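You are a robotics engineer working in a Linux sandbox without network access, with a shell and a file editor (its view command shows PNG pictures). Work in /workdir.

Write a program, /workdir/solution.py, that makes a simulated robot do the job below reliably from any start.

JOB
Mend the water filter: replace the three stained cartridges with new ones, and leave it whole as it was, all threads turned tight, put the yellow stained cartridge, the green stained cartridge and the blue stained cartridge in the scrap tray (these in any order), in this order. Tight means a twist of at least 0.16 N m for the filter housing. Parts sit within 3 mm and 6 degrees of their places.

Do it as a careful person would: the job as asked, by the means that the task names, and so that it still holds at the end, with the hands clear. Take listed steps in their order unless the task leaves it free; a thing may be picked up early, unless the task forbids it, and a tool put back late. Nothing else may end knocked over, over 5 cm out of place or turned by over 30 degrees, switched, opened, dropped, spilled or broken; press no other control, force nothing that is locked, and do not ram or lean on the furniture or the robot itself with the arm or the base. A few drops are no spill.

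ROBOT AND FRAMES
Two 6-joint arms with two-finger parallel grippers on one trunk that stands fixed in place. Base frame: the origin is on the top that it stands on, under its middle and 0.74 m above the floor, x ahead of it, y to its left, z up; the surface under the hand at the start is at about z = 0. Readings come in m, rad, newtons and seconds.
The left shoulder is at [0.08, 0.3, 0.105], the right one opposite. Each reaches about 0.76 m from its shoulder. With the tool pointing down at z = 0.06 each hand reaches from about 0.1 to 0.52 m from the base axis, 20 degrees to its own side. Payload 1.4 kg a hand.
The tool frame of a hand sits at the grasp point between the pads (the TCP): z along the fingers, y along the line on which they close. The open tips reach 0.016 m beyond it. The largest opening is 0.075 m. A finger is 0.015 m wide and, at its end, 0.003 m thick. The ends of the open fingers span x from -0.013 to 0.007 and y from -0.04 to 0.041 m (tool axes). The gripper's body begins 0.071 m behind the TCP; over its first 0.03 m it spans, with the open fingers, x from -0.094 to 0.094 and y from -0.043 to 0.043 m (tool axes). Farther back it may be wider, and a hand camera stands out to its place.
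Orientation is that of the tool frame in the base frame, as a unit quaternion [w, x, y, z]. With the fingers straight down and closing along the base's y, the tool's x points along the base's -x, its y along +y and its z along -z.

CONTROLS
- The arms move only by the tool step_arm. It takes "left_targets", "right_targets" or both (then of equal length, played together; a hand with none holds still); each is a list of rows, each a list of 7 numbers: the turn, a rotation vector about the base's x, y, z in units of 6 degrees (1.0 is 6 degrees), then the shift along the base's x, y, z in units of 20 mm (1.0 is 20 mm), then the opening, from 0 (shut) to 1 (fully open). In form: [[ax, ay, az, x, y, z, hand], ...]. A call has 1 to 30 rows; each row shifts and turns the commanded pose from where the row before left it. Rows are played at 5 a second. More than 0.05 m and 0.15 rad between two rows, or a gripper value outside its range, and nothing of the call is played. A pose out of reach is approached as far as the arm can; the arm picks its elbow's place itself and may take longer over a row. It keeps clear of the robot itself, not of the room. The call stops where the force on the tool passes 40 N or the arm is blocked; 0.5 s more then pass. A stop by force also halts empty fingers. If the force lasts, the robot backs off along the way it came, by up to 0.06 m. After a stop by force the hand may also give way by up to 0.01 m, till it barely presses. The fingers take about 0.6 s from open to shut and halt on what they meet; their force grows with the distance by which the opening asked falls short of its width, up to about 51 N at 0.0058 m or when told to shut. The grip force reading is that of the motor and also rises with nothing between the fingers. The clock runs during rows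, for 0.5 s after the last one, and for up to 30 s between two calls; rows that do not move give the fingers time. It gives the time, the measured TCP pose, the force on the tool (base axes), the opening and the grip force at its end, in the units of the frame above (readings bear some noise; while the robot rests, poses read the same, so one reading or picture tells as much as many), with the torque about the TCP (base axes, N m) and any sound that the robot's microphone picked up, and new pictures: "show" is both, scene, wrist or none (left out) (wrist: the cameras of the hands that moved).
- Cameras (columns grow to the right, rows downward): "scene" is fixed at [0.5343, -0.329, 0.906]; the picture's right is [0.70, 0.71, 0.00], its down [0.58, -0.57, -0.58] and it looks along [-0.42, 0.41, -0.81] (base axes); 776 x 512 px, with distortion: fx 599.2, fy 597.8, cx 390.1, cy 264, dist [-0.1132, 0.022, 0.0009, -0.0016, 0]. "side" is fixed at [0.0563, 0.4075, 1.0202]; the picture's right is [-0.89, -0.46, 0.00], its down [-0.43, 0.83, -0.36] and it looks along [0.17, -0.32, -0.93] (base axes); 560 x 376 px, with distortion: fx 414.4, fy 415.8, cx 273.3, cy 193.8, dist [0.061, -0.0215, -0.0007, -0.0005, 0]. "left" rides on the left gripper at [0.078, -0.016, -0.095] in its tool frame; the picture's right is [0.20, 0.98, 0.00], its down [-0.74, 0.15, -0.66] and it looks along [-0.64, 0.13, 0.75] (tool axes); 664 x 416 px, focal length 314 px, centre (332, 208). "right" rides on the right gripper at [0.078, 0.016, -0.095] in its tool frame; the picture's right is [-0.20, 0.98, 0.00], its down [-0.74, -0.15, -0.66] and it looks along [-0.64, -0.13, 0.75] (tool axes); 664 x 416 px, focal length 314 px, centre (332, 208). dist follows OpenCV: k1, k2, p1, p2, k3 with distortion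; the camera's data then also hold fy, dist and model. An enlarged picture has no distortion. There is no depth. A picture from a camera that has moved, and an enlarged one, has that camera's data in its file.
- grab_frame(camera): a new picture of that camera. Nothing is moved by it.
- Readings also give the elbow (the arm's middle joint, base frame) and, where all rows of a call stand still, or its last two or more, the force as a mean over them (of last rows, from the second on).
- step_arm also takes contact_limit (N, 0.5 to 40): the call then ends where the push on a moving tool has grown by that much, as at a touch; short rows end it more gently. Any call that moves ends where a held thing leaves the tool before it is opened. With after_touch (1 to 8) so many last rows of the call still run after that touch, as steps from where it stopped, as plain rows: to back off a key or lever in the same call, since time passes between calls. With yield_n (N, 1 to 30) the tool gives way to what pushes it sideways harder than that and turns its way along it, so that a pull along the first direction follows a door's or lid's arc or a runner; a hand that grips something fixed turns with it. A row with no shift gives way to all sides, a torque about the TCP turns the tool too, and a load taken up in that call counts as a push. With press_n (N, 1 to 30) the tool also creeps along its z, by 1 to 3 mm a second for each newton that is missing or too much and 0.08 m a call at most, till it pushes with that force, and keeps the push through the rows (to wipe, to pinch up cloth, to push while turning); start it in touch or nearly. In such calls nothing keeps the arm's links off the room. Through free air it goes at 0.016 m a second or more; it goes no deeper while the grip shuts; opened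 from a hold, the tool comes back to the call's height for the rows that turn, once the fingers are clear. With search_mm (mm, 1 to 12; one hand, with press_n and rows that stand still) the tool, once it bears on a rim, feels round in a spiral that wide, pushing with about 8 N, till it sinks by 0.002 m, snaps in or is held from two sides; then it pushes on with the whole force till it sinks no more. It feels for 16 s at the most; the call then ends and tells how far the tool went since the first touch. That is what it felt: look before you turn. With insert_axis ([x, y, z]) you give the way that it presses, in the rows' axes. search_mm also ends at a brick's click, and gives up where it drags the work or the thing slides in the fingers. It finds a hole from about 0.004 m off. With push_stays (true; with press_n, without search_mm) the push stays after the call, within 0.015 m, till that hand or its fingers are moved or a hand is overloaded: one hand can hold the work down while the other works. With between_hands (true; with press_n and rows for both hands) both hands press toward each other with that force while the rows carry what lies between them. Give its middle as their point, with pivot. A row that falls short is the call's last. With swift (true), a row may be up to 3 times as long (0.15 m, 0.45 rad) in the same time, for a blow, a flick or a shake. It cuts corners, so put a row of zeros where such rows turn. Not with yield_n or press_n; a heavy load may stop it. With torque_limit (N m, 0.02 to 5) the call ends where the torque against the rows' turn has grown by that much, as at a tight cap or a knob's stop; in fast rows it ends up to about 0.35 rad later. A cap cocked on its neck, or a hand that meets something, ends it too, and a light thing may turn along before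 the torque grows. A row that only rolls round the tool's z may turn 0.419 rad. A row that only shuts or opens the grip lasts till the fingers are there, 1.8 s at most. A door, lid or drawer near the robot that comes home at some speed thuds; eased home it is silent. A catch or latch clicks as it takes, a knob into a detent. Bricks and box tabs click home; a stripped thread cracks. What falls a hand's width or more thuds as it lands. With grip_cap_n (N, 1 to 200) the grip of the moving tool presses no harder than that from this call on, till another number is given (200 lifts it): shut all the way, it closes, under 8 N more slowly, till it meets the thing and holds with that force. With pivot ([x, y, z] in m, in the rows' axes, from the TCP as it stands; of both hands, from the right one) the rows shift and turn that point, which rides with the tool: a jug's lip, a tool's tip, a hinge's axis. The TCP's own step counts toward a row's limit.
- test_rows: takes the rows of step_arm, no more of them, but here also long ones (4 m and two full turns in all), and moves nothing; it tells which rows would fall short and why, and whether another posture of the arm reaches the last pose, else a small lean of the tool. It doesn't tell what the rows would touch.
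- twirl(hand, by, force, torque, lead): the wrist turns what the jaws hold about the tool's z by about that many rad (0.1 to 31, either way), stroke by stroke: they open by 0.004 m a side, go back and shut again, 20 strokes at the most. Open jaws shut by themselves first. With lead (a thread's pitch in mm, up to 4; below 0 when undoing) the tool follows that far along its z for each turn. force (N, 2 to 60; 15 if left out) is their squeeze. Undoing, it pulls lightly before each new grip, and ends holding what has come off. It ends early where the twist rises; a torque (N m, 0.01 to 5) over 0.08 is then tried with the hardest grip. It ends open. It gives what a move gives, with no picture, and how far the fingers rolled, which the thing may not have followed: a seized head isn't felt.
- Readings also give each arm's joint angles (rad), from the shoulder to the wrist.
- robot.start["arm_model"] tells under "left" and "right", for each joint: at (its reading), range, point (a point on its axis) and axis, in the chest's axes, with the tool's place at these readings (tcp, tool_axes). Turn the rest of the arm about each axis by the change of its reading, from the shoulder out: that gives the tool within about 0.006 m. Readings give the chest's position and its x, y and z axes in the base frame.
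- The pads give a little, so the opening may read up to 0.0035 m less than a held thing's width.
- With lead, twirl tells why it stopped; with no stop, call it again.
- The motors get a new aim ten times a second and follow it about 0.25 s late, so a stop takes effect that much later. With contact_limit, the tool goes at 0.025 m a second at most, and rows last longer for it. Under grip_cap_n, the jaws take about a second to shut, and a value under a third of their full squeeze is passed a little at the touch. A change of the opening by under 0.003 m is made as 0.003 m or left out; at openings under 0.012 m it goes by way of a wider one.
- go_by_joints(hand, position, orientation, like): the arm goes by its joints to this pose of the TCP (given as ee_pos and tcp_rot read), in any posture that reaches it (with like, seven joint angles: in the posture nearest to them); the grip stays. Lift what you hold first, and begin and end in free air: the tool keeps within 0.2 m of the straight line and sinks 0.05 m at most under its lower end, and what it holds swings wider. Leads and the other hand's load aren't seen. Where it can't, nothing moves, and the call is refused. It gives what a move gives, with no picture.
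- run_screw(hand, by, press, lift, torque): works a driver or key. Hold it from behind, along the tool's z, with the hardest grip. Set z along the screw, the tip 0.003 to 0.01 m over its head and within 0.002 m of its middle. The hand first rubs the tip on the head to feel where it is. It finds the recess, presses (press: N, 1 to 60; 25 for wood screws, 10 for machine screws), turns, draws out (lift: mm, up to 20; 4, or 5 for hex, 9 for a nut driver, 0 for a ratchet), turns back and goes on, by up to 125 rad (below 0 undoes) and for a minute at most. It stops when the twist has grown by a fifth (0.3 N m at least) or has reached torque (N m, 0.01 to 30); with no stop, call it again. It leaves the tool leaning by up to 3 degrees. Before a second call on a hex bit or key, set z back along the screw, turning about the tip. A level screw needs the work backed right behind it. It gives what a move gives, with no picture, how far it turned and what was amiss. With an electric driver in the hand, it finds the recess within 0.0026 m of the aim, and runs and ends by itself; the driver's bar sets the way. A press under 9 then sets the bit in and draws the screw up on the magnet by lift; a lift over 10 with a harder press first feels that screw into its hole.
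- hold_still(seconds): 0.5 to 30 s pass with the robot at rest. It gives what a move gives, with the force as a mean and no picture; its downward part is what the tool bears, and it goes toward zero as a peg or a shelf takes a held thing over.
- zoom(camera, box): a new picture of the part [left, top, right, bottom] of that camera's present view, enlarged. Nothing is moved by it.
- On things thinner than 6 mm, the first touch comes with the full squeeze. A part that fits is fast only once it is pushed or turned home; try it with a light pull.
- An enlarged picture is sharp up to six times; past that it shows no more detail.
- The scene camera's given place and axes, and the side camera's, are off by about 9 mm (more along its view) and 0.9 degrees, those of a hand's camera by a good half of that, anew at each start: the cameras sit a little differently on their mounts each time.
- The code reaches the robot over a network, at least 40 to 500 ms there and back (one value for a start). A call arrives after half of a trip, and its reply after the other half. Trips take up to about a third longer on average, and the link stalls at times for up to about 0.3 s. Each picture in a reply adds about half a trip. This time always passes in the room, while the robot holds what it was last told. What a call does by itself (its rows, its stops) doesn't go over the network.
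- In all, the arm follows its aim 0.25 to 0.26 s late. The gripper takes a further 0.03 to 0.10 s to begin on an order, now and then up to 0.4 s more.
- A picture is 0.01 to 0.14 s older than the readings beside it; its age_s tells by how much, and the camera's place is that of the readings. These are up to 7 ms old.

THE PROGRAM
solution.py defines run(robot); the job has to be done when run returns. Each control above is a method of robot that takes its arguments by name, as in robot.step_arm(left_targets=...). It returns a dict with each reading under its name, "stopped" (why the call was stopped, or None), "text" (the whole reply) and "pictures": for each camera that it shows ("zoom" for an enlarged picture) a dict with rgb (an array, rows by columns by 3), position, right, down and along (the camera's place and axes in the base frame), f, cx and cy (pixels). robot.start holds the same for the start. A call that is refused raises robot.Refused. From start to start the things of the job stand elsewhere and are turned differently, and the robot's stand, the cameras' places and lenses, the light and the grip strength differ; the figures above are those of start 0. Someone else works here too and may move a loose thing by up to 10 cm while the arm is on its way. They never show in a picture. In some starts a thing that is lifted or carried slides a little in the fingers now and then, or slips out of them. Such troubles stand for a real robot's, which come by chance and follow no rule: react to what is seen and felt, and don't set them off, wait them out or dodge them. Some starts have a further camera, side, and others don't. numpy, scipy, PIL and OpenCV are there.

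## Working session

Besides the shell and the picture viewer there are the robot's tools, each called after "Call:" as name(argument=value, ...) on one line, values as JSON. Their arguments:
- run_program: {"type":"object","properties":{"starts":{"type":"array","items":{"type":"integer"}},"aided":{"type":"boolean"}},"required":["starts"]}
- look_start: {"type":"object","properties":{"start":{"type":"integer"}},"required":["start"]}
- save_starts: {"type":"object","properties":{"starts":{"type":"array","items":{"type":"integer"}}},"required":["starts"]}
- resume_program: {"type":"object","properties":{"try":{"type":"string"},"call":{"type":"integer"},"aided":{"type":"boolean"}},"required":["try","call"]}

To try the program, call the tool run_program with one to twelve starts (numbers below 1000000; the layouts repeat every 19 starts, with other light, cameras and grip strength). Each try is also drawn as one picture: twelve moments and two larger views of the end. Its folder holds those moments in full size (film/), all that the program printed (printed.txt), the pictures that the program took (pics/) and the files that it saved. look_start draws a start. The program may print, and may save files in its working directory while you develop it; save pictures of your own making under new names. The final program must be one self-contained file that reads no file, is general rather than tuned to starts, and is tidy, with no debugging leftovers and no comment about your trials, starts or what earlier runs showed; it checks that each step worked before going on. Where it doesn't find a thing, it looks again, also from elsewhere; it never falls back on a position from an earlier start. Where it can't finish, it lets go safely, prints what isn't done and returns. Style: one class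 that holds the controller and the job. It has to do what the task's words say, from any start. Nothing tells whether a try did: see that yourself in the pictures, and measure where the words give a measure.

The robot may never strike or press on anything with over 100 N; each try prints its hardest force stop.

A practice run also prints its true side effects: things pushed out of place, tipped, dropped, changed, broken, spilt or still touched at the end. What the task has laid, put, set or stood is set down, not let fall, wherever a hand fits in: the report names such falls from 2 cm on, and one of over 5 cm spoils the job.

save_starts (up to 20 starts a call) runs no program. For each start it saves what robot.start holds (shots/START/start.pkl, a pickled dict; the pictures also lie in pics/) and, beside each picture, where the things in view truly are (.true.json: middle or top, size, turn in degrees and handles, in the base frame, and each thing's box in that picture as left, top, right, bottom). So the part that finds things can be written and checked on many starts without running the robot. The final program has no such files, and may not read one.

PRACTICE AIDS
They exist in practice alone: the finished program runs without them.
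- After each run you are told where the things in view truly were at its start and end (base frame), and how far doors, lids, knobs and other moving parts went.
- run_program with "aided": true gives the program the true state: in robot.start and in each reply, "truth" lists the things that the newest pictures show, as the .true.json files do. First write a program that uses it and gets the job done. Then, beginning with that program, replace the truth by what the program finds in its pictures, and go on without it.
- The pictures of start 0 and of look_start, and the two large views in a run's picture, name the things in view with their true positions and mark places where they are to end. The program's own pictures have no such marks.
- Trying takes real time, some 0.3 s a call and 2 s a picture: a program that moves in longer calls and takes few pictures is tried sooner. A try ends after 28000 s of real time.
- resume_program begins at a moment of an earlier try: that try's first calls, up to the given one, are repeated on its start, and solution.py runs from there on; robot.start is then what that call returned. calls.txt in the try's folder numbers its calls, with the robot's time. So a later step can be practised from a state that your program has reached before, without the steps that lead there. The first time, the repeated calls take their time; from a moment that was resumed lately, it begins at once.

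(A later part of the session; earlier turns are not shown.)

Call:
run_program(starts=[113,114,115,116,117,118,119,120,121,122,123,124], aided=true)

```text
start 113: the program ran to its end; ended at 1513 s after 677 calls; force stops 0; side effects: none; picture: runs/047_start113/film.png
truly, at the start (base frame, m): filter cartridge middle [0.062, -0.134, 0.048], turned 23.0 degrees; filter cartridge middle [0.207, -0.192, 0.048], turned 156.0 degrees; filter cartridge middle [0.272, -0.337, 0.048], turned 136.0 degrees; filter housing middle [0.295, 0.137, 0.093], turned -90.0 degrees; filter housing middle [0.295, 0.042, 0.093], turned -90.0 degrees; filter housing middle [0.295, -0.053, 0.093], turned -90.0 degrees; stained cartridge middle [0.295, 0.137, 0.082], turned -90.0 degrees; stained cartridge middle [0.295, 0.042, 0.082], turned -90.0 degrees; stained cartridge middle [0.295, -0.053, 0.082], turned -90.0 degrees; filter scrap top [0.245, 0.315, 0.004], turned -90.0 degrees; leaflet middle [0.508, 0.291, 0.133], turned -91.0 degrees; scrap tray middle [0.245, 0.315, 0.02], turned -90.0 degrees; filter base middle [0.295, 0.015, 0.085], turned -90.0 degrees; swivel spout middle [0.295, -0.613, 0.052], turned 0.0 degrees; spout rest middle [0.295, -0.613, 0.023], turned 0.0 degrees; glide ring middle [0.155, -0.625, 0.004], turned -90.0 degrees
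truly, at the end (base frame, m): filter cartridge middle [0.295, 0.137, 0.082], turned 91.0 degrees; filter cartridge middle [0.295, 0.042, 0.082], turned -129.0 degrees; filter cartridge middle [0.295, -0.052, 0.082], turned 171.0 degrees; filter housing middle [0.295, 0.137, 0.093], turned -156.0 degrees; filter housing middle [0.295, 0.042, 0.093], turned 131.0 degrees; filter housing middle [0.295, -0.053, 0.093], turned 98.0 degrees; stained cartridge middle [0.213, 0.281, 0.052], turned -87.0 degrees; stained cartridge middle [0.275, 0.351, 0.052], turned -21.0 degrees; stained cartridge middle [0.193, 0.352, 0.052], turned 34.0 degrees; filter scrap top [0.245, 0.315, 0.004], turned -90.0 degrees; limiter ring middle [0.155, -0.535, 0.005], turned -90.0 degrees; glide ring middle [0.155, -0.625, 0.004], turned -90.0 degrees; swivel spout middle [0.295, -0.613, 0.052], turned 0.0 degrees; spout rest middle [0.295, -0.613, 0.023], turned 0.0 degrees; foot ring middle [0.155, -0.725, 0.006], turned -90.0 degrees; scrap tray middle [0.245, 0.315, 0.02], turned -90.0 degrees
The job is done.

start 114: the program ran to its end; ended at 1692 s after 698 calls; force stops 0; side effects: none; picture: runs/047_start114/film.png
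truly, at the start (base frame, m): filter cartridge middle [0.19, -0.15, 0.048], turned 37.0 degrees; filter cartridge middle [0.292, -0.246, 0.048], turned 110.0 degrees; filter cartridge middle [0.126, -0.02, 0.048], turned 104.0 degrees; filter housing middle [0.345, 0.187, 0.093], turned -90.0 degrees; filter housing middle [0.345, 0.092, 0.093], turned -90.0 degrees; filter housing middle [0.345, -0.003, 0.093], turned -90.0 degrees; stained cartridge middle [0.345, 0.187, 0.082], turned -90.0 degrees; stained cartridge middle [0.345, 0.092, 0.082], turned -90.0 degrees; stained cartridge middle [0.345, -0.003, 0.082], turned -90.0 degrees; filter scrap top [0.295, 0.365, 0.004], turned -90.0 degrees; leaflet middle [0.542, 0.257, 0.133], turned -94.0 degrees; scrap tray middle [0.295, 0.365, 0.02], turned -90.0 degrees; filter base middle [0.345, 0.065, 0.085], turned -90.0 degrees; swivel spout middle [0.345, -0.563, 0.052], turned 0.0 degrees; spout rest middle [0.345, -0.563, 0.023], turned 0.0 degrees
truly, at the end (base frame, m): filter cartridge middle [0.344, 0.187, 0.082], turned 55.0 degrees; filter cartridge middle [0.345, 0.092, 0.082], turned 173.0 degrees; filter cartridge middle [0.344, -0.003, 0.082], turned -169.0 degrees; filter housing middle [0.345, 0.187, 0.093], turned 133.0 degrees; filter housing middle [0.345, 0.092, 0.093], turned 120.0 degrees; filter housing middle [0.345, -0.003, 0.093], turned 85.0 degrees; stained cartridge middle [0.282, 0.332, 0.052], turned -51.0 degrees; stained cartridge middle [0.328, 0.403, 0.052], turned -3.0 degrees; stained cartridge middle [0.241, 0.402, 0.052], turned 42.0 degrees; filter scrap top [0.295, 0.365, 0.004], turned -90.0 degrees; glide ring middle [0.205, -0.575, 0.004], turned -90.0 degrees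; swivel spout middle [0.345, -0.563, 0.052], turned 0.0 degrees; foot ring middle [0.205, -0.675, 0.006], turned -90.0 degrees; spout rest middle [0.345, -0.563, 0.023], turned 0.0 degrees; scrap tray middle [0.295, 0.365, 0.02], turned -90.0 degrees
The job is done.

start 115: the program ran to its end; ended at 1505 s after 710 calls; force stops 0; side effects: none; picture: runs/047_start115/film.png
truly, at the start (base frame, m): filter cartridge middle [0.259, 0.043, 0.048], turned 10.0 degrees; filter cartridge middle [0.297, -0.224, 0.048], turned -59.0 degrees; filter cartridge middle [0.325, -0.327, 0.048], turned 46.0 degrees; filter housing middle [0.395, 0.187, 0.093], turned -90.0 degrees; filter housing middle [0.395, 0.092, 0.093], turned -90.0 degrees; filter housing middle [0.395, -0.003, 0.093], turned -90.0 degrees; stained cartridge middle [0.395, 0.187, 0.082], turned -90.0 degrees; stained cartridge middle [0.395, 0.092, 0.082], turned -90.0 degrees; stained cartridge middle [0.395, -0.003, 0.082], turned -90.0 degrees; filter scrap top [0.345, 0.365, 0.004], turned -90.0 degrees; scrap tray middle [0.345, 0.365, 0.02], turned -90.0 degrees; leaflet middle [0.6, 0.35, 0.133], turned -96.0 degrees; filter base middle [0.395, 0.065, 0.085], turned -90.0 degrees; limiter ring middle [0.255, -0.485, 0.005], turned -90.0 degrees; swivel spout middle [0.395, -0.563, 0.052], turned 0.0 degrees; spout rest middle [0.395, -0.563, 0.023], turned 0.0 degrees
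truly, at the end (base frame, m): filter cartridge middle [0.396, 0.187, 0.082], turned 8.0 degrees; filter cartridge middle [0.396, 0.092, 0.082], turned -78.0 degrees; filter cartridge middle [0.395, -0.003, 0.082], turned 60.0 degrees; filter housing middle [0.395, 0.187, 0.093], turned 127.0 degrees; filter housing middle [0.395, 0.092, 0.093], turned 134.0 degrees; filter housing middle [0.395, -0.003, 0.093], turned 88.0 degrees; stained cartridge middle [0.354, 0.347, 0.052], turned -17.0 degrees; stained cartridge middle [0.405, 0.403, 0.052], turned -13.0 degrees; stained cartridge middle [0.299, 0.402, 0.052], turned -55.0 degrees; filter scrap top [0.345, 0.365, 0.004], turned -90.0 degrees; limiter ring middle [0.255, -0.485, 0.005], turned -90.0 degrees; glide ring middle [0.255, -0.575, 0.004], turned -90.0 degrees; foot ring middle [0.255, -0.675, 0.006], turned -90.0 degrees; swivel spout middle [0.395, -0.563, 0.052], turned 0.0 degrees; scrap tray middle [0.345, 0.365, 0.02], turned -90.0 degrees; spout rest middle [0.395, -0.563, 0.023], turned 0.0 degrees
The job is done.

start 116: the program ran to its end; ended at 1656 s after 712 calls; force stops 0; side effects: none; picture: runs/047_start116/film.png
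truly, at the start (base frame, m): filter cartridge middle [0.367, -0.162, 0.048], turned -99.0 degrees; filter cartridge middle [0.18, 0.095, 0.048], turned 138.0 degrees; filter cartridge middle [0.252, -0.311, 0.048], turned 164.0 degrees; filter housing middle [0.395, 0.187, 0.093], turned -90.0 degrees; filter housing middle [0.395, 0.092, 0.093], turned -90.0 degrees; filter housing middle [0.395, -0.003, 0.093], turned -90.0 degrees; stained cartridge middle [0.395, 0.187, 0.082], turned -90.0 degrees; stained cartridge middle [0.395, 0.092, 0.082], turned -90.0 degrees; stained cartridge middle [0.395, -0.003, 0.082], turned -90.0 degrees; filter scrap top [0.345, 0.365, 0.004], turned -90.0 degrees; scrap tray middle [0.345, 0.365, 0.02], turned -90.0 degrees; leaflet middle [0.616, 0.325, 0.133], turned -90.0 degrees; filter base middle [0.395, 0.065, 0.085], turned -90.0 degrees; limiter ring middle [0.255, -0.485, 0.005], turned -90.0 degrees; swivel spout middle [0.395, -0.563, 0.052], turned 0.0 degrees; spout rest middle [0.395, -0.563, 0.023], turned 0.0 degrees
truly, at the end (base frame, m): filter cartridge middle [0.395, 0.187, 0.082], turned -77.0 degrees; filter cartridge middle [0.395, 0.092, 0.082], turned 132.0 degrees; filter cartridge middle [0.395, -0.003, 0.082], turned -164.0 degrees; filter housing middle [0.395, 0.187, 0.093], turned 110.0 degrees; filter housing middle [0.395, 0.092, 0.093], turned 166.0 degrees; filter housing middle [0.395, -0.003, 0.093], turned 90.0 degrees; stained cartridge middle [0.311, 0.33, 0.052], turned -64.0 degrees; stained cartridge middle [0.384, 0.404, 0.052], turned -18.0 degrees; stained cartridge middle [0.299, 0.406, 0.052], turned -13.0 degrees; filter scrap top [0.345, 0.365, 0.004], turned -90.0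 degrees; limiter ring middle [0.255, -0.485, 0.005], turned -90.0 degrees; glide ring middle [0.255, -0.575, 0.004], turned -90.0 degrees; foot ring middle [0.255, -0.675, 0.006], turned -90.0 degrees; swivel spout middle [0.395, -0.563, 0.052], turned 0.0 degrees; scrap tray middle [0.345, 0.365, 0.02], turned -90.0 degrees; spout rest middle [0.395, -0.563, 0.023], turned 0.0 degrees
The job is done.

start 117: the program ran to its end; ended at 1524 s after 694 calls; force stops 0; side effects: none; picture: runs/047_start117/film.png
truly, at the start (base frame, m): filter cartridge middle [0.091, -0.17, 0.048], turned 76.0 degrees; filter cartridge middle [0.25, -0.198, 0.048], turned 90.0 degrees; filter cartridge middle [0.194, 0.018, 0.048], turned -71.0 degrees; filter housing middle [0.345, 0.137, 0.093], turned -90.0 degrees; filter housing middle [0.345, 0.042, 0.093], turned -90.0 degrees; filter housing middle [0.345, -0.053, 0.093], turned -90.0 degrees; stained cartridge middle [0.345, 0.137, 0.082], turned -90.0 degrees; stained cartridge middle [0.345, 0.042, 0.082], turned -90.0 degrees; stained cartridge middle [0.345, -0.053, 0.082], turned -90.0 degrees; filter scrap top [0.295, 0.315, 0.004], turned -90.0 degrees; leaflet middle [0.55, 0.249, 0.133], turned -83.0 degrees; scrap tray middle [0.295, 0.315, 0.02], turned -90.0 degrees; filter base middle [0.345, 0.015, 0.085], turned -90.0 degrees; limiter ring middle [0.205, -0.535, 0.005], turned -90.0 degrees; swivel spout middle [0.345, -0.613, 0.052], turned 0.0 degrees; spout rest middle [0.345, -0.613, 0.023], turned 0.0 degrees
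truly, at the end (base frame, m): filter cartridge middle [0.344, 0.138, 0.082], turned 149.0 degrees; filter cartridge middle [0.345, 0.043, 0.082], turned 157.0 degrees; filter cartridge middle [0.345, -0.052, 0.082], turned -64.0 degrees; filter housing middle [0.345, 0.137, 0.093], turned 116.0 degrees; filter housing middle [0.345, 0.042, 0.093], turned 80.0 degrees; filter housing middle [0.345, -0.053, 0.093], turned 85.0 degrees; stained cartridge middle [0.256, 0.28, 0.052], turned -108.0 degrees; stained cartridge middle [0.333, 0.355, 0.052], turned 60.0 degrees; stained cartridge middle [0.242, 0.351, 0.052], turned 25.0 degrees; filter scrap top [0.295, 0.315, 0.004], turned -90.0 degrees; limiter ring middle [0.205, -0.535, 0.005], turned -90.0 degrees; glide ring middle [0.205, -0.625, 0.004], turned -90.0 degrees; swivel spout middle [0.345, -0.613, 0.052], turned 0.0 degrees; spout rest middle [0.345, -0.613, 0.023], turned 0.0 degrees; scrap tray middle [0.295, 0.315, 0.02], turned -90.0 degrees; foot ring middle [0.205, -0.725, 0.006], turned -90.0 degrees
The job is done.

start 118: the program ran to its end; ended at 1577 s after 738 calls; force stops 0; side effects: none; picture: runs/047_start118/film.png
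truly, at the start (base frame, m): filter cartridge middle [0.374, -0.21, 0.048], turned -74.0 degrees; filter cartridge middle [0.28, -0.221, 0.048], turned 107.0 degrees; filter cartridge middle [0.171, 0.106, 0.048], turned 104.0 degrees; filter housing middle [0.345, 0.137, 0.093], turned -90.0 degrees; filter housing middle [0.345, 0.042, 0.093], turned -90.0 degrees; filter housing middle [0.345, -0.053, 0.093], turned -90.0 degrees; stained cartridge middle [0.345, 0.137, 0.082], turned -90.0 degrees; stained cartridge middle [0.345, 0.042, 0.082], turned -90.0 degrees; stained cartridge middle [0.345, -0.053, 0.082], turned -90.0 degrees; filter scrap top [0.295, 0.315, 0.004], turned -90.0 degrees; leaflet middle [0.536, 0.306, 0.133], turned -96.0 degrees; scrap tray middle [0.295, 0.315, 0.02], turned -90.0 degrees; filter base middle [0.345, 0.015, 0.085], turned -90.0 degrees; limiter ring middle [0.205, -0.535, 0.005], turned -90.0 degrees; swivel spout middle [0.345, -0.613, 0.052], turned 0.0 degrees; spout rest middle [0.345, -0.613, 0.023], turned 0.0 degrees
truly, at the end (base frame, m): filter cartridge middle [0.346, 0.138, 0.082], turned -33.0 degrees; filter cartridge middle [0.344, 0.043, 0.082], turned 160.0 degrees; filter cartridge middle [0.345, -0.053, 0.082], turned 80.0 degrees; filter housing middle [0.346, 0.138, 0.093], turned 133.0 degrees; filter housing middle [0.345, 0.043, 0.093], turned 172.0 degrees; filter housing middle [0.344, -0.052, 0.093], turned 96.0 degrees; stained cartridge middle [0.274, 0.28, 0.052], turned -63.0 degrees; stained cartridge middle [0.334, 0.354, 0.052], turned 48.0 degrees; stained cartridge middle [0.241, 0.353, 0.052], turned 30.0 degrees; filter scrap top [0.295, 0.315, 0.004], turned -90.0 degrees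; limiter ring middle [0.205, -0.535, 0.005], turned -90.0 degrees; glide ring middle [0.205, -0.625, 0.004], turned -90.0 degrees; swivel spout middle [0.345, -0.613, 0.052], turned 0.0 degrees; scrap tray middle [0.295, 0.315, 0.02], turned -90.0 degrees; spout rest middle [0.345, -0.613, 0.023], turned 0.0 degrees; foot ring middle [0.205, -0.725, 0.006], turned -90.0 degrees
The job is done.

start 119: the program ran to its end; ended at 1599 s after 739 calls; force stops 0; side effects: none; picture: runs/047_start119/film.png
truly, at the start (base frame, m): filter cartridge middle [0.301, -0.309, 0.048], turned 45.0 degrees; filter cartridge middle [0.19, -0.178, 0.048], turned -60.0 degrees; filter cartridge middle [0.165, 0.015, 0.048], turned 107.0 degrees; filter housing middle [0.395, 0.187, 0.093], turned -90.0 degrees; filter housing middle [0.395, 0.092, 0.093], turned -90.0 degrees; filter housing middle [0.395, -0.003, 0.093], turned -90.0 degrees; stained cartridge middle [0.395, 0.187, 0.082], turned -90.0 degrees; stained cartridge middle [0.395, 0.092, 0.082], turned -90.0 degrees; stained cartridge middle [0.395, -0.003, 0.082], turned -90.0 degrees; filter scrap top [0.345, 0.365, 0.004], turned -90.0 degrees; scrap tray middle [0.345, 0.365, 0.02], turned -90.0 degrees; leaflet middle [0.593, 0.321, 0.133], turned -86.0 degrees; filter base middle [0.395, 0.065, 0.085], turned -90.0 degrees; swivel spout middle [0.395, -0.563, 0.052], turned 0.0 degrees; spout rest middle [0.395, -0.563, 0.023], turned 0.0 degrees; glide ring middle [0.255, -0.575, 0.004], turned -90.0 degrees
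truly, at the end (base frame, m): filter cartridge middle [0.394, 0.188, 0.082], turned 98.0 degrees; filter cartridge middle [0.394, 0.092, 0.082], turned 2.0 degrees; filter cartridge middle [0.394, -0.002, 0.082], turned 134.0 degrees; filter housing middle [0.395, 0.187, 0.093], turned 119.0 degrees; filter housing middle [0.395, 0.092, 0.093], turned 137.0 degrees; filter housing middle [0.395, -0.003, 0.093], turned 90.0 degrees; stained cartridge middle [0.315, 0.328, 0.052], turned -178.0 degrees; stained cartridge middle [0.384, 0.401, 0.052], turned -19.0 degrees; stained cartridge middle [0.295, 0.403, 0.052], turned 11.0 degrees; filter scrap top [0.345, 0.365, 0.004], turned -90.0 degrees; limiter ring middle [0.255, -0.485, 0.005], turned -90.0 degrees; glide ring middle [0.255, -0.575, 0.004], turned -90.0 degrees; foot ring middle [0.255, -0.675, 0.006], turned -90.0 degrees; swivel spout middle [0.395, -0.563, 0.052], turned 0.0 degrees; scrap tray middle [0.345, 0.365, 0.02], turned -90.0 degrees; spout rest middle [0.395, -0.563, 0.023], turned 0.0 degrees
Setback: the left arm was stopped in row 7 (left hand): the held thing left the tool; the commanded pose is now the measured one.
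The job is done.

start 120: the program ran to its end; ended at 1703 s after 680 calls; force stops 0; side effects: none; picture: runs/047_start120/film.png
truly, at the start (base frame, m): filter cartridge middle [0.252, -0.287, 0.048], turned 8.0 degrees; filter cartridge middle [0.236, 0.038, 0.048], turned -170.0 degrees; filter cartridge middle [0.234, -0.103, 0.048], turned -11.0 degrees; filter housing middle [0.395, 0.187, 0.093], turned -90.0 degrees; filter housing middle [0.395, 0.092, 0.093], turned -90.0 degrees; filter housing middle [0.395, -0.003, 0.093], turned -90.0 degrees; stained cartridge middle [0.395, 0.187, 0.082], turned -90.0 degrees; stained cartridge middle [0.395, 0.092, 0.082], turned -90.0 degrees; stained cartridge middle [0.395, -0.003, 0.082], turned -90.0 degrees; filter scrap top [0.345, 0.365, 0.004], turned -90.0 degrees; scrap tray middle [0.345, 0.365, 0.02], turned -90.0 degrees; leaflet middle [0.588, 0.302, 0.133], turned -89.0 degrees; filter base middle [0.395, 0.065, 0.085], turned -90.0 degrees; swivel spout middle [0.395, -0.563, 0.052], turned 0.0 degrees; spout rest middle [0.395, -0.563, 0.023], turned 0.0 degrees; glide ring middle [0.255, -0.575, 0.004], turned -90.0 degrees
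truly, at the end (base frame, m): filter cartridge middle [0.395, 0.187, 0.082], turned 69.0 degrees; filter cartridge middle [0.395, 0.093, 0.082], turned -166.0 degrees; filter cartridge middle [0.395, -0.002, 0.082], turned 58.0 degrees; filter housing middle [0.394, 0.188, 0.093], turned 122.0 degrees; filter housing middle [0.395, 0.093, 0.093], turned -53.0 degrees; filter housing middle [0.395, -0.002, 0.093], turned 99.0 degrees; stained cartridge middle [0.336, 0.331, 0.052], turned -51.0 degrees; stained cartridge middle [0.373, 0.405, 0.052], turned -14.0 degrees; stained cartridge middle [0.292, 0.402, 0.052], turned -13.0 degrees; filter scrap top [0.345, 0.365, 0.004], turned -90.0 degrees; limiter ring middle [0.255, -0.485, 0.005], turned -90.0 degrees; glide ring middle [0.255, -0.575, 0.004], turned -90.0 degrees; foot ring middle [0.255, -0.675, 0.006], turned -90.0 degrees; swivel spout middle [0.395, -0.563, 0.052], turned 0.0 degrees; spout rest middle [0.395, -0.563, 0.023], turned 0.0 degrees; scrap tray middle [0.345, 0.365, 0.02], turned -90.0 degrees
The job is done.

start 121: the program ran to its end; ended at 1598 s after 715 calls; force stops 0; side effects: none; picture: runs/047_start121/film.png
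truly, at the start (base frame, m): filter cartridge middle [0.286, 0.055, 0.048], turned 136.0 degrees; filter cartridge middle [0.351, -0.257, 0.048], turned -168.0 degrees; filter cartridge middle [0.109, -0.155, 0.048], turned -135.0 degrees; filter housing middle [0.395, 0.287, 0.093], turned -90.0 degrees; filter housing middle [0.395, 0.192, 0.093], turned -90.0 degrees; filter housing middle [0.395, 0.097, 0.093], turned -90.0 degrees; stained cartridge middle [0.395, 0.287, 0.082], turned -90.0 degrees; stained cartridge middle [0.395, 0.192, 0.082], turned -90.0 degrees; stained cartridge middle [0.395, 0.097, 0.082], turned -90.0 degrees; filter scrap top [0.345, 0.465, 0.004], turned -90.0 degrees; filter base middle [0.395, 0.165, 0.085], turned -90.0 degrees; swivel spout middle [0.395, -0.463, 0.052], turned 0.0 degrees; scrap tray middle [0.345, 0.465, 0.02], turned -90.0 degrees; spout rest middle [0.395, -0.463, 0.023], turned 0.0 degrees; glide ring middle [0.255, -0.475, 0.004], turned -90.0 degrees; foot ring middle [0.255, -0.575, 0.006], turned -90.0 degrees
truly, at the end (base frame, m): filter cartridge middle [0.395, 0.287, 0.082], turned 125.0 degrees; filter cartridge middle [0.395, 0.192, 0.082], turned -93.0 degrees; filter cartridge middle [0.395, 0.097, 0.082], turned -46.0 degrees; filter housing middle [0.395, 0.287, 0.093], turned 119.0 degrees; filter housing middle [0.395, 0.192, 0.093], turned 128.0 degrees; filter housing middle [0.395, 0.097, 0.093], turned 76.0 degrees; stained cartridge middle [0.325, 0.44, 0.052], turned 18.0 degrees; stained cartridge middle [0.376, 0.503, 0.052], turned -8.0 degrees; stained cartridge middle [0.294, 0.508, 0.052], turned 16.0 degrees; filter scrap top [0.345, 0.465, 0.004], turned -90.0 degrees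; glide ring middle [0.255, -0.475, 0.004], turned -90.0 degrees; foot ring middle [0.255, -0.575, 0.006], turned -90.0 degrees; scrap tray middle [0.345, 0.465, 0.02], turned -90.0 degrees; swivel spout middle [0.395, -0.463, 0.052], turned 0.0 degrees; spout rest middle [0.395, -0.463, 0.023], turned 0.0 degrees
Setback: the left arm was stopped in row 8 (left hand): the held thing left the tool; the commanded pose is now the measured one.
Setback: the left hand has no room for the new green cartridge.
The job is done.

start 122: the program ran to its end; ended at 1634 s after 684 calls; force stops 0; side effects: none; picture: runs/047_start122/film.png
truly, at the start (base frame, m): filter cartridge middle [0.224, -0.22, 0.048], turned -95.0 degrees; filter cartridge middle [0.191, -0.374, 0.048], turned 135.0 degrees; filter cartridge middle [0.164, -0.136, 0.048], turned 55.0 degrees; filter housing middle [0.345, 0.087, 0.093], turned -90.0 degrees; filter housing middle [0.345, -0.008, 0.093], turned -90.0 degrees; filter housing middle [0.345, -0.103, 0.093], turned -90.0 degrees; stained cartridge middle [0.345, 0.087, 0.082], turned -90.0 degrees; stained cartridge middle [0.345, -0.008, 0.082], turned -90.0 degrees; stained cartridge middle [0.345, -0.103, 0.082], turned -90.0 degrees; filter scrap top [0.295, 0.265, 0.004], turned -90.0 degrees; scrap tray middle [0.295, 0.265, 0.02], turned -90.0 degrees; leaflet middle [0.541, 0.184, 0.133], turned -96.0 degrees; filter base middle [0.345, -0.035, 0.085], turned -90.0 degrees; limiter ring middle [0.205, -0.585, 0.005], turned -90.0 degrees; swivel spout middle [0.345, -0.663, 0.052], turned 0.0 degrees; spout rest middle [0.345, -0.663, 0.023], turned 0.0 degrees
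truly, at the end (base frame, m): filter cartridge middle [0.345, 0.087, 0.082], turned -87.0 degrees; filter cartridge middle [0.345, -0.008, 0.082], turned -90.0 degrees; filter cartridge middle [0.344, -0.102, 0.082], turned 73.0 degrees; filter housing middle [0.345, 0.087, 0.093], turned 156.0 degrees; filter housing middle [0.345, -0.008, 0.093], turned 107.0 degrees; filter housing middle [0.345, -0.103, 0.093], turned 92.0 degrees; stained cartridge middle [0.277, 0.231, 0.052], turned -71.0 degrees; stained cartridge middle [0.338, 0.299, 0.052], turned -27.0 degrees; stained cartridge middle [0.246, 0.301, 0.052], turned -7.0 degrees; filter scrap top [0.295, 0.265, 0.004], turned -90.0 degrees; limiter ring middle [0.205, -0.585, 0.005], turned -90.0 degrees; glide ring middle [0.205, -0.675, 0.004], turned -90.0 degrees; swivel spout middle [0.345, -0.663, 0.052], turned 0.0 degrees; spout rest middle [0.345, -0.663, 0.023], turned 0.0 degrees; foot ring middle [0.205, -0.775, 0.006], turned -90.0 degrees; scrap tray middle [0.295, 0.265, 0.02], turned -90.0 degrees
The job is done.

start 123: the program ran to its end; ended at 1444 s after 681 calls; force stops 0; side effects: none; picture: runs/047_start123/film.png
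truly, at the start (base frame, m): filter cartridge middle [0.347, -0.213, 0.048], turned -71.0 degrees; filter cartridge middle [0.202, -0.018, 0.048], turned 49.0 degrees; filter cartridge middle [0.224, -0.187, 0.048], turned -90.0 degrees; filter housing middle [0.395, 0.187, 0.093], turned -90.0 degrees; filter housing middle [0.395, 0.092, 0.093], turned -90.0 degrees; filter housing middle [0.395, -0.003, 0.093], turned -90.0 degrees; stained cartridge middle [0.395, 0.187, 0.082], turned -90.0 degrees; stained cartridge middle [0.395, 0.092, 0.082], turned -90.0 degrees; stained cartridge middle [0.395, -0.003, 0.082], turned -90.0 degrees; filter scrap top [0.345, 0.365, 0.004], turned -90.0 degrees; scrap tray middle [0.345, 0.365, 0.02], turned -90.0 degrees; leaflet middle [0.577, 0.256, 0.133], turned -92.0 degrees; filter base middle [0.395, 0.065, 0.085], turned -90.0 degrees; limiter ring middle [0.255, -0.485, 0.005], turned -90.0 degrees; swivel spout middle [0.395, -0.563, 0.052], turned 0.0 degrees; spout rest middle [0.395, -0.563, 0.023], turned 0.0 degrees
truly, at the end (base frame, m): filter cartridge middle [0.394, 0.188, 0.082], turned -86.0 degrees; filter cartridge middle [0.394, 0.092, 0.082], turned 58.0 degrees; filter cartridge middle [0.394, -0.003, 0.082], turned -16.0 degrees; filter housing middle [0.395, 0.187, 0.093], turned 138.0 degrees; filter housing middle [0.395, 0.092, 0.093], turned 151.0 degrees; filter housing middle [0.395, -0.003, 0.093], turned 103.0 degrees; stained cartridge middle [0.295, 0.331, 0.052], turned 8.0 degrees; stained cartridge middle [0.386, 0.402, 0.052], turned -20.0 degrees; stained cartridge middle [0.3, 0.405, 0.052], turned -47.0 degrees; filter scrap top [0.345, 0.365, 0.004], turned -90.0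 degrees; limiter ring middle [0.255, -0.485, 0.005], turned -90.0 degrees; glide ring middle [0.255, -0.575, 0.004], turned -90.0 degrees; foot ring middle [0.255, -0.675, 0.006], turned -90.0 degrees; swivel spout middle [0.395, -0.563, 0.052], turned 0.0 degrees; scrap tray middle [0.345, 0.365, 0.02], turned -90.0 degrees; spout rest middle [0.395, -0.563, 0.023], turned 0.0 degrees
Setback: the left arm was stopped in row 8 (left hand): the held thing left the tool; the commanded pose is now the measured one.
The job is done.

start 124: the program ran to its end; ended at 1626 s after 748 calls; force stops 0; side effects: none; picture: runs/047_start124/film.png
truly, at the start (base frame, m): filter cartridge middle [0.21, -0.417, 0.048], turned 87.0 degrees; filter cartridge middle [0.192, -0.266, 0.048], turned 19.0 degrees; filter cartridge middle [0.214, -0.118, 0.048], turned 94.0 degrees; filter housing middle [0.345, 0.037, 0.093], turned -90.0 degrees; filter housing middle [0.345, -0.058, 0.093], turned -90.0 degrees; filter housing middle [0.346, -0.153, 0.093], turned -90.0 degrees; stained cartridge middle [0.345, 0.037, 0.082], turned -90.0 degrees; stained cartridge middle [0.346, -0.058, 0.082], turned -90.0 degrees; stained cartridge middle [0.346, -0.153, 0.082], turned -89.0 degrees; filter scrap top [0.295, 0.215, 0.004], turned -90.0 degrees; scrap tray middle [0.295, 0.215, 0.02], turned -90.0 degrees; leaflet middle [0.526, 0.168, 0.133], turned -91.0 degrees; filter base middle [0.346, -0.085, 0.085], turned -90.0 degrees; limiter ring middle [0.205, -0.635, 0.005], turned -90.0 degrees; swivel spout middle [0.345, -0.713, 0.052], turned 0.0 degrees; spout rest middle [0.345, -0.713, 0.023], turned 0.0 degrees
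truly, at the end (base frame, m): filter cartridge middle [0.345, 0.036, 0.082], turned -142.0 degrees; filter cartridge middle [0.345, -0.058, 0.082], turned 108.0 degrees; filter cartridge middle [0.346, -0.153, 0.082], turned -2.0 degrees; filter housing middle [0.345, 0.037, 0.093], turned 153.0 degrees; filter housing middle [0.345, -0.058, 0.093], turned 83.0 degrees; filter housing middle [0.346, -0.153, 0.093], turned 94.0 degrees; stained cartridge middle [0.262, 0.192, 0.052], turned -117.0 degrees; stained cartridge middle [0.32, 0.254, 0.052], turned -27.0 degrees; stained cartridge middle [0.241, 0.251, 0.052], turned 74.0 degrees; filter scrap top [0.295, 0.215, 0.004], turned -90.0 degrees; limiter ring middle [0.205, -0.635, 0.005], turned -90.0 degrees; glide ring middle [0.205, -0.725, 0.004], turned -90.0 degrees; swivel spout middle [0.345, -0.713, 0.052], turned 0.0 degrees; spout rest middle [0.345, -0.713, 0.023], turned 0.0 degrees; scrap tray middle [0.295, 0.215, 0.02], turned -90.0 degrees; foot ring middle [0.205, -0.825, 0.006], turned -90.0 degrees
The job is done.
```

View /workdir/runs/047_start121/film.png

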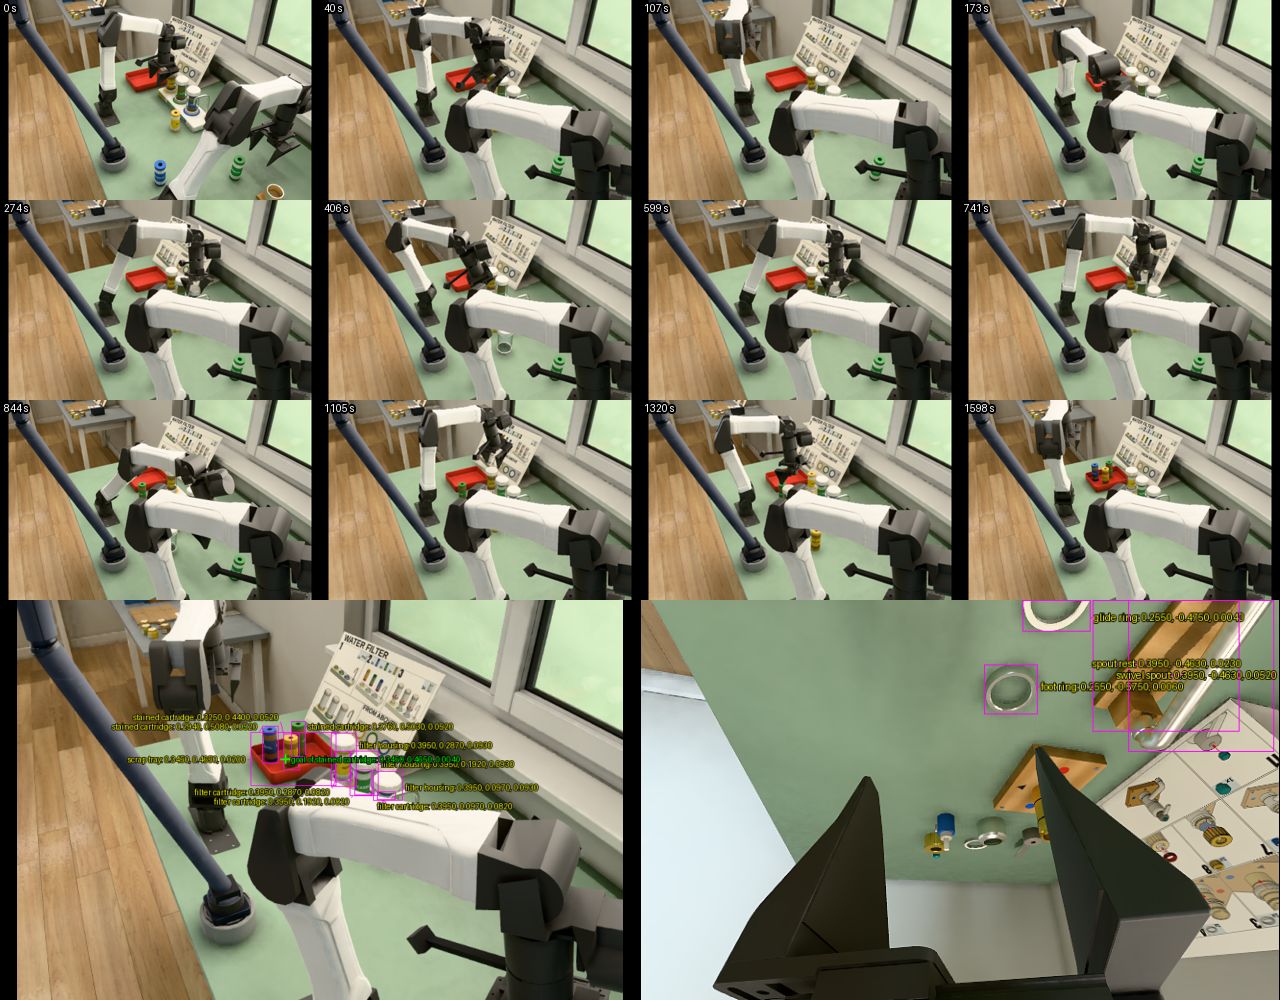

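```bash
cd /workdir; for r in 119 121 123; do grep -n -A14 "PRINT Setback: the left arm was" runs/047_start$r/log.txt | grep -E "PRINT|>|= the" | cut -c1-190 | head -8; grep -B6 "PRINT Setback: the left arm was" runs/047_start$r/log.txt | grep -E "> " | cut -c1-100; done
```

```text
165: 141 PRINT Setback: the left arm was stopped in row 7 (left hand): the held thing left the tool; the commanded pose is now the measured one.
166- 141 > free_hands
168- 143 > find_things
169- 143  > seek right the housing of the blue station
175- 148   = the housing of the blue station station seated True foot [392.7  -6.1  40.2] tilt 0.1 hd -150 off [-0.4  0.   6.2] TRUE [395.  -3.  99.] tilt 0 yaw 90.0 d=[-2.4 -3.1  0.2]
177- 148 > park the housing of the blue station station
179- 150  > pick left the housing of the blue station part[60.2  0.  86. ]
484: 351 PRINT Setback: the left arm was stopped in row 8 (left hand): the held thing left the tool; the commanded pose is now the measured one.
485- 351 > free_hands
487- 353 > find_things
488- 353  > seek left the green stained cartridge
493- 355   = the green stained cartridge station seated True foot [412.9 177.3  34.5] tilt 0.4 hd 179 off [-0.2  0.3  0.5] TRUE [395. 192.  82.] tilt 0 yaw -91.0 d=[ 17.5 -14.7   0. ]
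495- 355 > park the green stained cartridge tray
497- 356  > pick left the green stained cartridge part[25.   0.  68.6]
498- 356   > seek left the green stained cartridge .
876: 600 PRINT Setback: the left arm was stopped in row 8 (left hand): the held thing left the tool; the commanded pose is now the measured one.
877- 600 > free_hands
879- 602 > find_things
```

```bash
cd /workdir; awk '$1>=470 && $1<=497' runs/043_start90/log.txt | grep -v "fit n" | cut -c1-175 | head -50
```

```text
 470   line l [340.3  71.6 147.3] e=[-0.2 -0.3 -4.1] er=[  0.3   1.  -48.2] F=[-0.7  0.1  0. ] M=[-34.   0.   3.] gap=56.9 gf=27
 472   = stop True F=[-0.7  3.  -3.3] M=[ -4.  -1. -75.] gap=56.9 gf=27
 472  = stroke True F=[-0.7  3.  -3.3] M=[ -4.  -1. -75.] gap=56.9 gf=27
 474  line l [340.3  71.6 144.3] e=[ 0.3 -1.4 -1.1] er=[-0.1 -0.1 -0.2] F=[ 3.9 -4.1  3.1] M=[8. 7. 8.] gap=74.9 gf=0
 475  line l [340.3  71.6 184.3] e=[-0.   0.6  0.4] er=[-0.1  0.1 -0.3] F=[-5.   2.8 -3.7] M=[  0. -11.   6.] gap=74.9 gf=0
 475 ---- t=1099 real=1553 cpu=51
 475 > park the housing of the yellow station station
 476  = plan (0.68,left,part[52.5  0.  90.9],part[250. 175.   0.])
 476  > pick left the housing of the yellow station part[52.5  0.  90.9]
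 476   > seek left the housing of the yellow station .
 477    travel l [294.3 150.9 205.1] az -58 tilt 20 e=[-2.4  2.4  2. ] clr 67
 478     = filter True [275.5   3.3  34. ] 45.4
 478    = the housing of the yellow station station seated True foot [342.4  70.9  40. ] tilt 0.2 hd -168 off [ 0.2 -0.1  6. ] TRUE [341.  65.  99.] tilt 0 yaw -98.0 d=[1.2 5.
 479   travel l [342.1  70.8 200.1] az -18 tilt 30 e=[ 1.1 -1.  -0.4] clr 30
 480   = check [-1.5  0.8  0. ]  TRUE [341.  65.  99.] tilt 0 yaw -98.0 d=[-0.3  6.7  0. ]
 481   line l [340.6  71.7 145. ] e=[-0.2 -0.5 -1.8] er=[ 0.5  0.2 -0.4] F=[ 3.2 -3.9  3.4] M=[9. 3. 8.] gap=74.9 gf=0
 482   = grip F=[ 1.4 -4.6  1.3] M=[33. -8. 10.] gap=56.9 gf=23
 483   line l [340.6  71.  154.8] e=[-3.6  5.   0.5] er=[0.4 1.3 0.8] F=[-0.9  0.6 -3.3] M=[ 2. -7.  2.] gap=56.9 gf=23
 484   line l [342.1  70.8 245.7] e=[-1.9 -0.7 -2.5] er=[ 0.4  0.7 -0.1] F=[-4.6  4.7 -5.5] M=[-10.   0.   0.] gap=56.9 gf=23
 484  > set_down left part[250. 175.   0.] table
 485   travel l [250.1 174.9 163.8] az -30 tilt 30 e=[-3.1  3.   0.6] clr 60
 486   = load None grip [-0.8  0.2 -0.2] tilt 28.7 0.4 TRUE [249. 170. 119.] tilt 2 yaw -110.0 d=[-0.5  7.1  0. ]
 487   line l [249.4 175.1 116.4] e=[-2.4  1.  -3. ] er=[0.2 1.1 0.3] F=[0.1 0.6 1.6] M=[9. 6. 0.] gap=56.9 gf=23
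 488   line l [249.4 175.1 102.4] e=[-2.1  0.1  1.8] er=[-0.3  0.2  0.2] F=[2.4 0.  2.4] M=[ 8. 17. -6.] gap=56.9 gf=23
 489   line l [249.4 175.1  98.4] e=[ 3.5 -2.8  6.7] er=[-0.7 -0.9  0.1] F=[-1.9  1.6  8.8] M=[-5. 24.  4.] gap=56.9 gf=23
 489   > release left rec part[250. 175.   0.] table
 491    line l [249.4 175.1 164.4] e=[ 0.2 -0.7 -0.3] er=[-0.1 -0.1  0. ] F=[-0.5  2.3 -3. ] M=[-10.  -9.  -6.] gap=74.9 gf=0
 491    > seek left the housing of the yellow station .
 492     travel l [199.7 200.2 146. ] az -26 tilt 25 e=[-0.9  0.8  2.1] clr 29
 493      findings [(0.72, [252.0, 174.0, 60.0])]
 493      = the housing of the yellow station table seated False foot [252.5 174.1   0.7] tilt 0.0 hd -73 TRUE [252. 168.  59.] tilt 0 yaw -111.0 d=[0.5 6.  0.7]
 493     = the housing of the yellow station table seated False foot [252.5 174.1   0.7] tilt 0.0 hd -73 TRUE [252. 168.  59.] tilt 0 yaw -111.0 d=[0.5 6.  0.7]
 493 ---- t=1128 real=1605 cpu=54
 493 > park the yellow stained cartridge tray
 494  = plan (0.89,left,part[30.9  0.  66.2],part[ 50. 125.   0.])
 494  > pick left the yellow stained cartridge part[30.9  0.  66.2]
 494   > seek left the yellow stained cartridge .
 495    travel l [334.3  81.4 162. ] az -89 tilt 23 e=[0.  0.3 4.1] clr 22
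 496     = filter True [269.5   8.3  34. ] 47.5
 496    = the yellow stained cartridge station seated True foot [333.3  79.1  34. ] tilt 0.3 hd 120 off [-0.3  0.7  0. ] TRUE [333.  73.  82.] tilt 0 yaw -134.0 d=[ 0.2  6.3 -
 497   travel l [333.1  79.4 162. ] az -90 tilt 25 e=[ 1.7 -2.7 -3.7] clr 27
```

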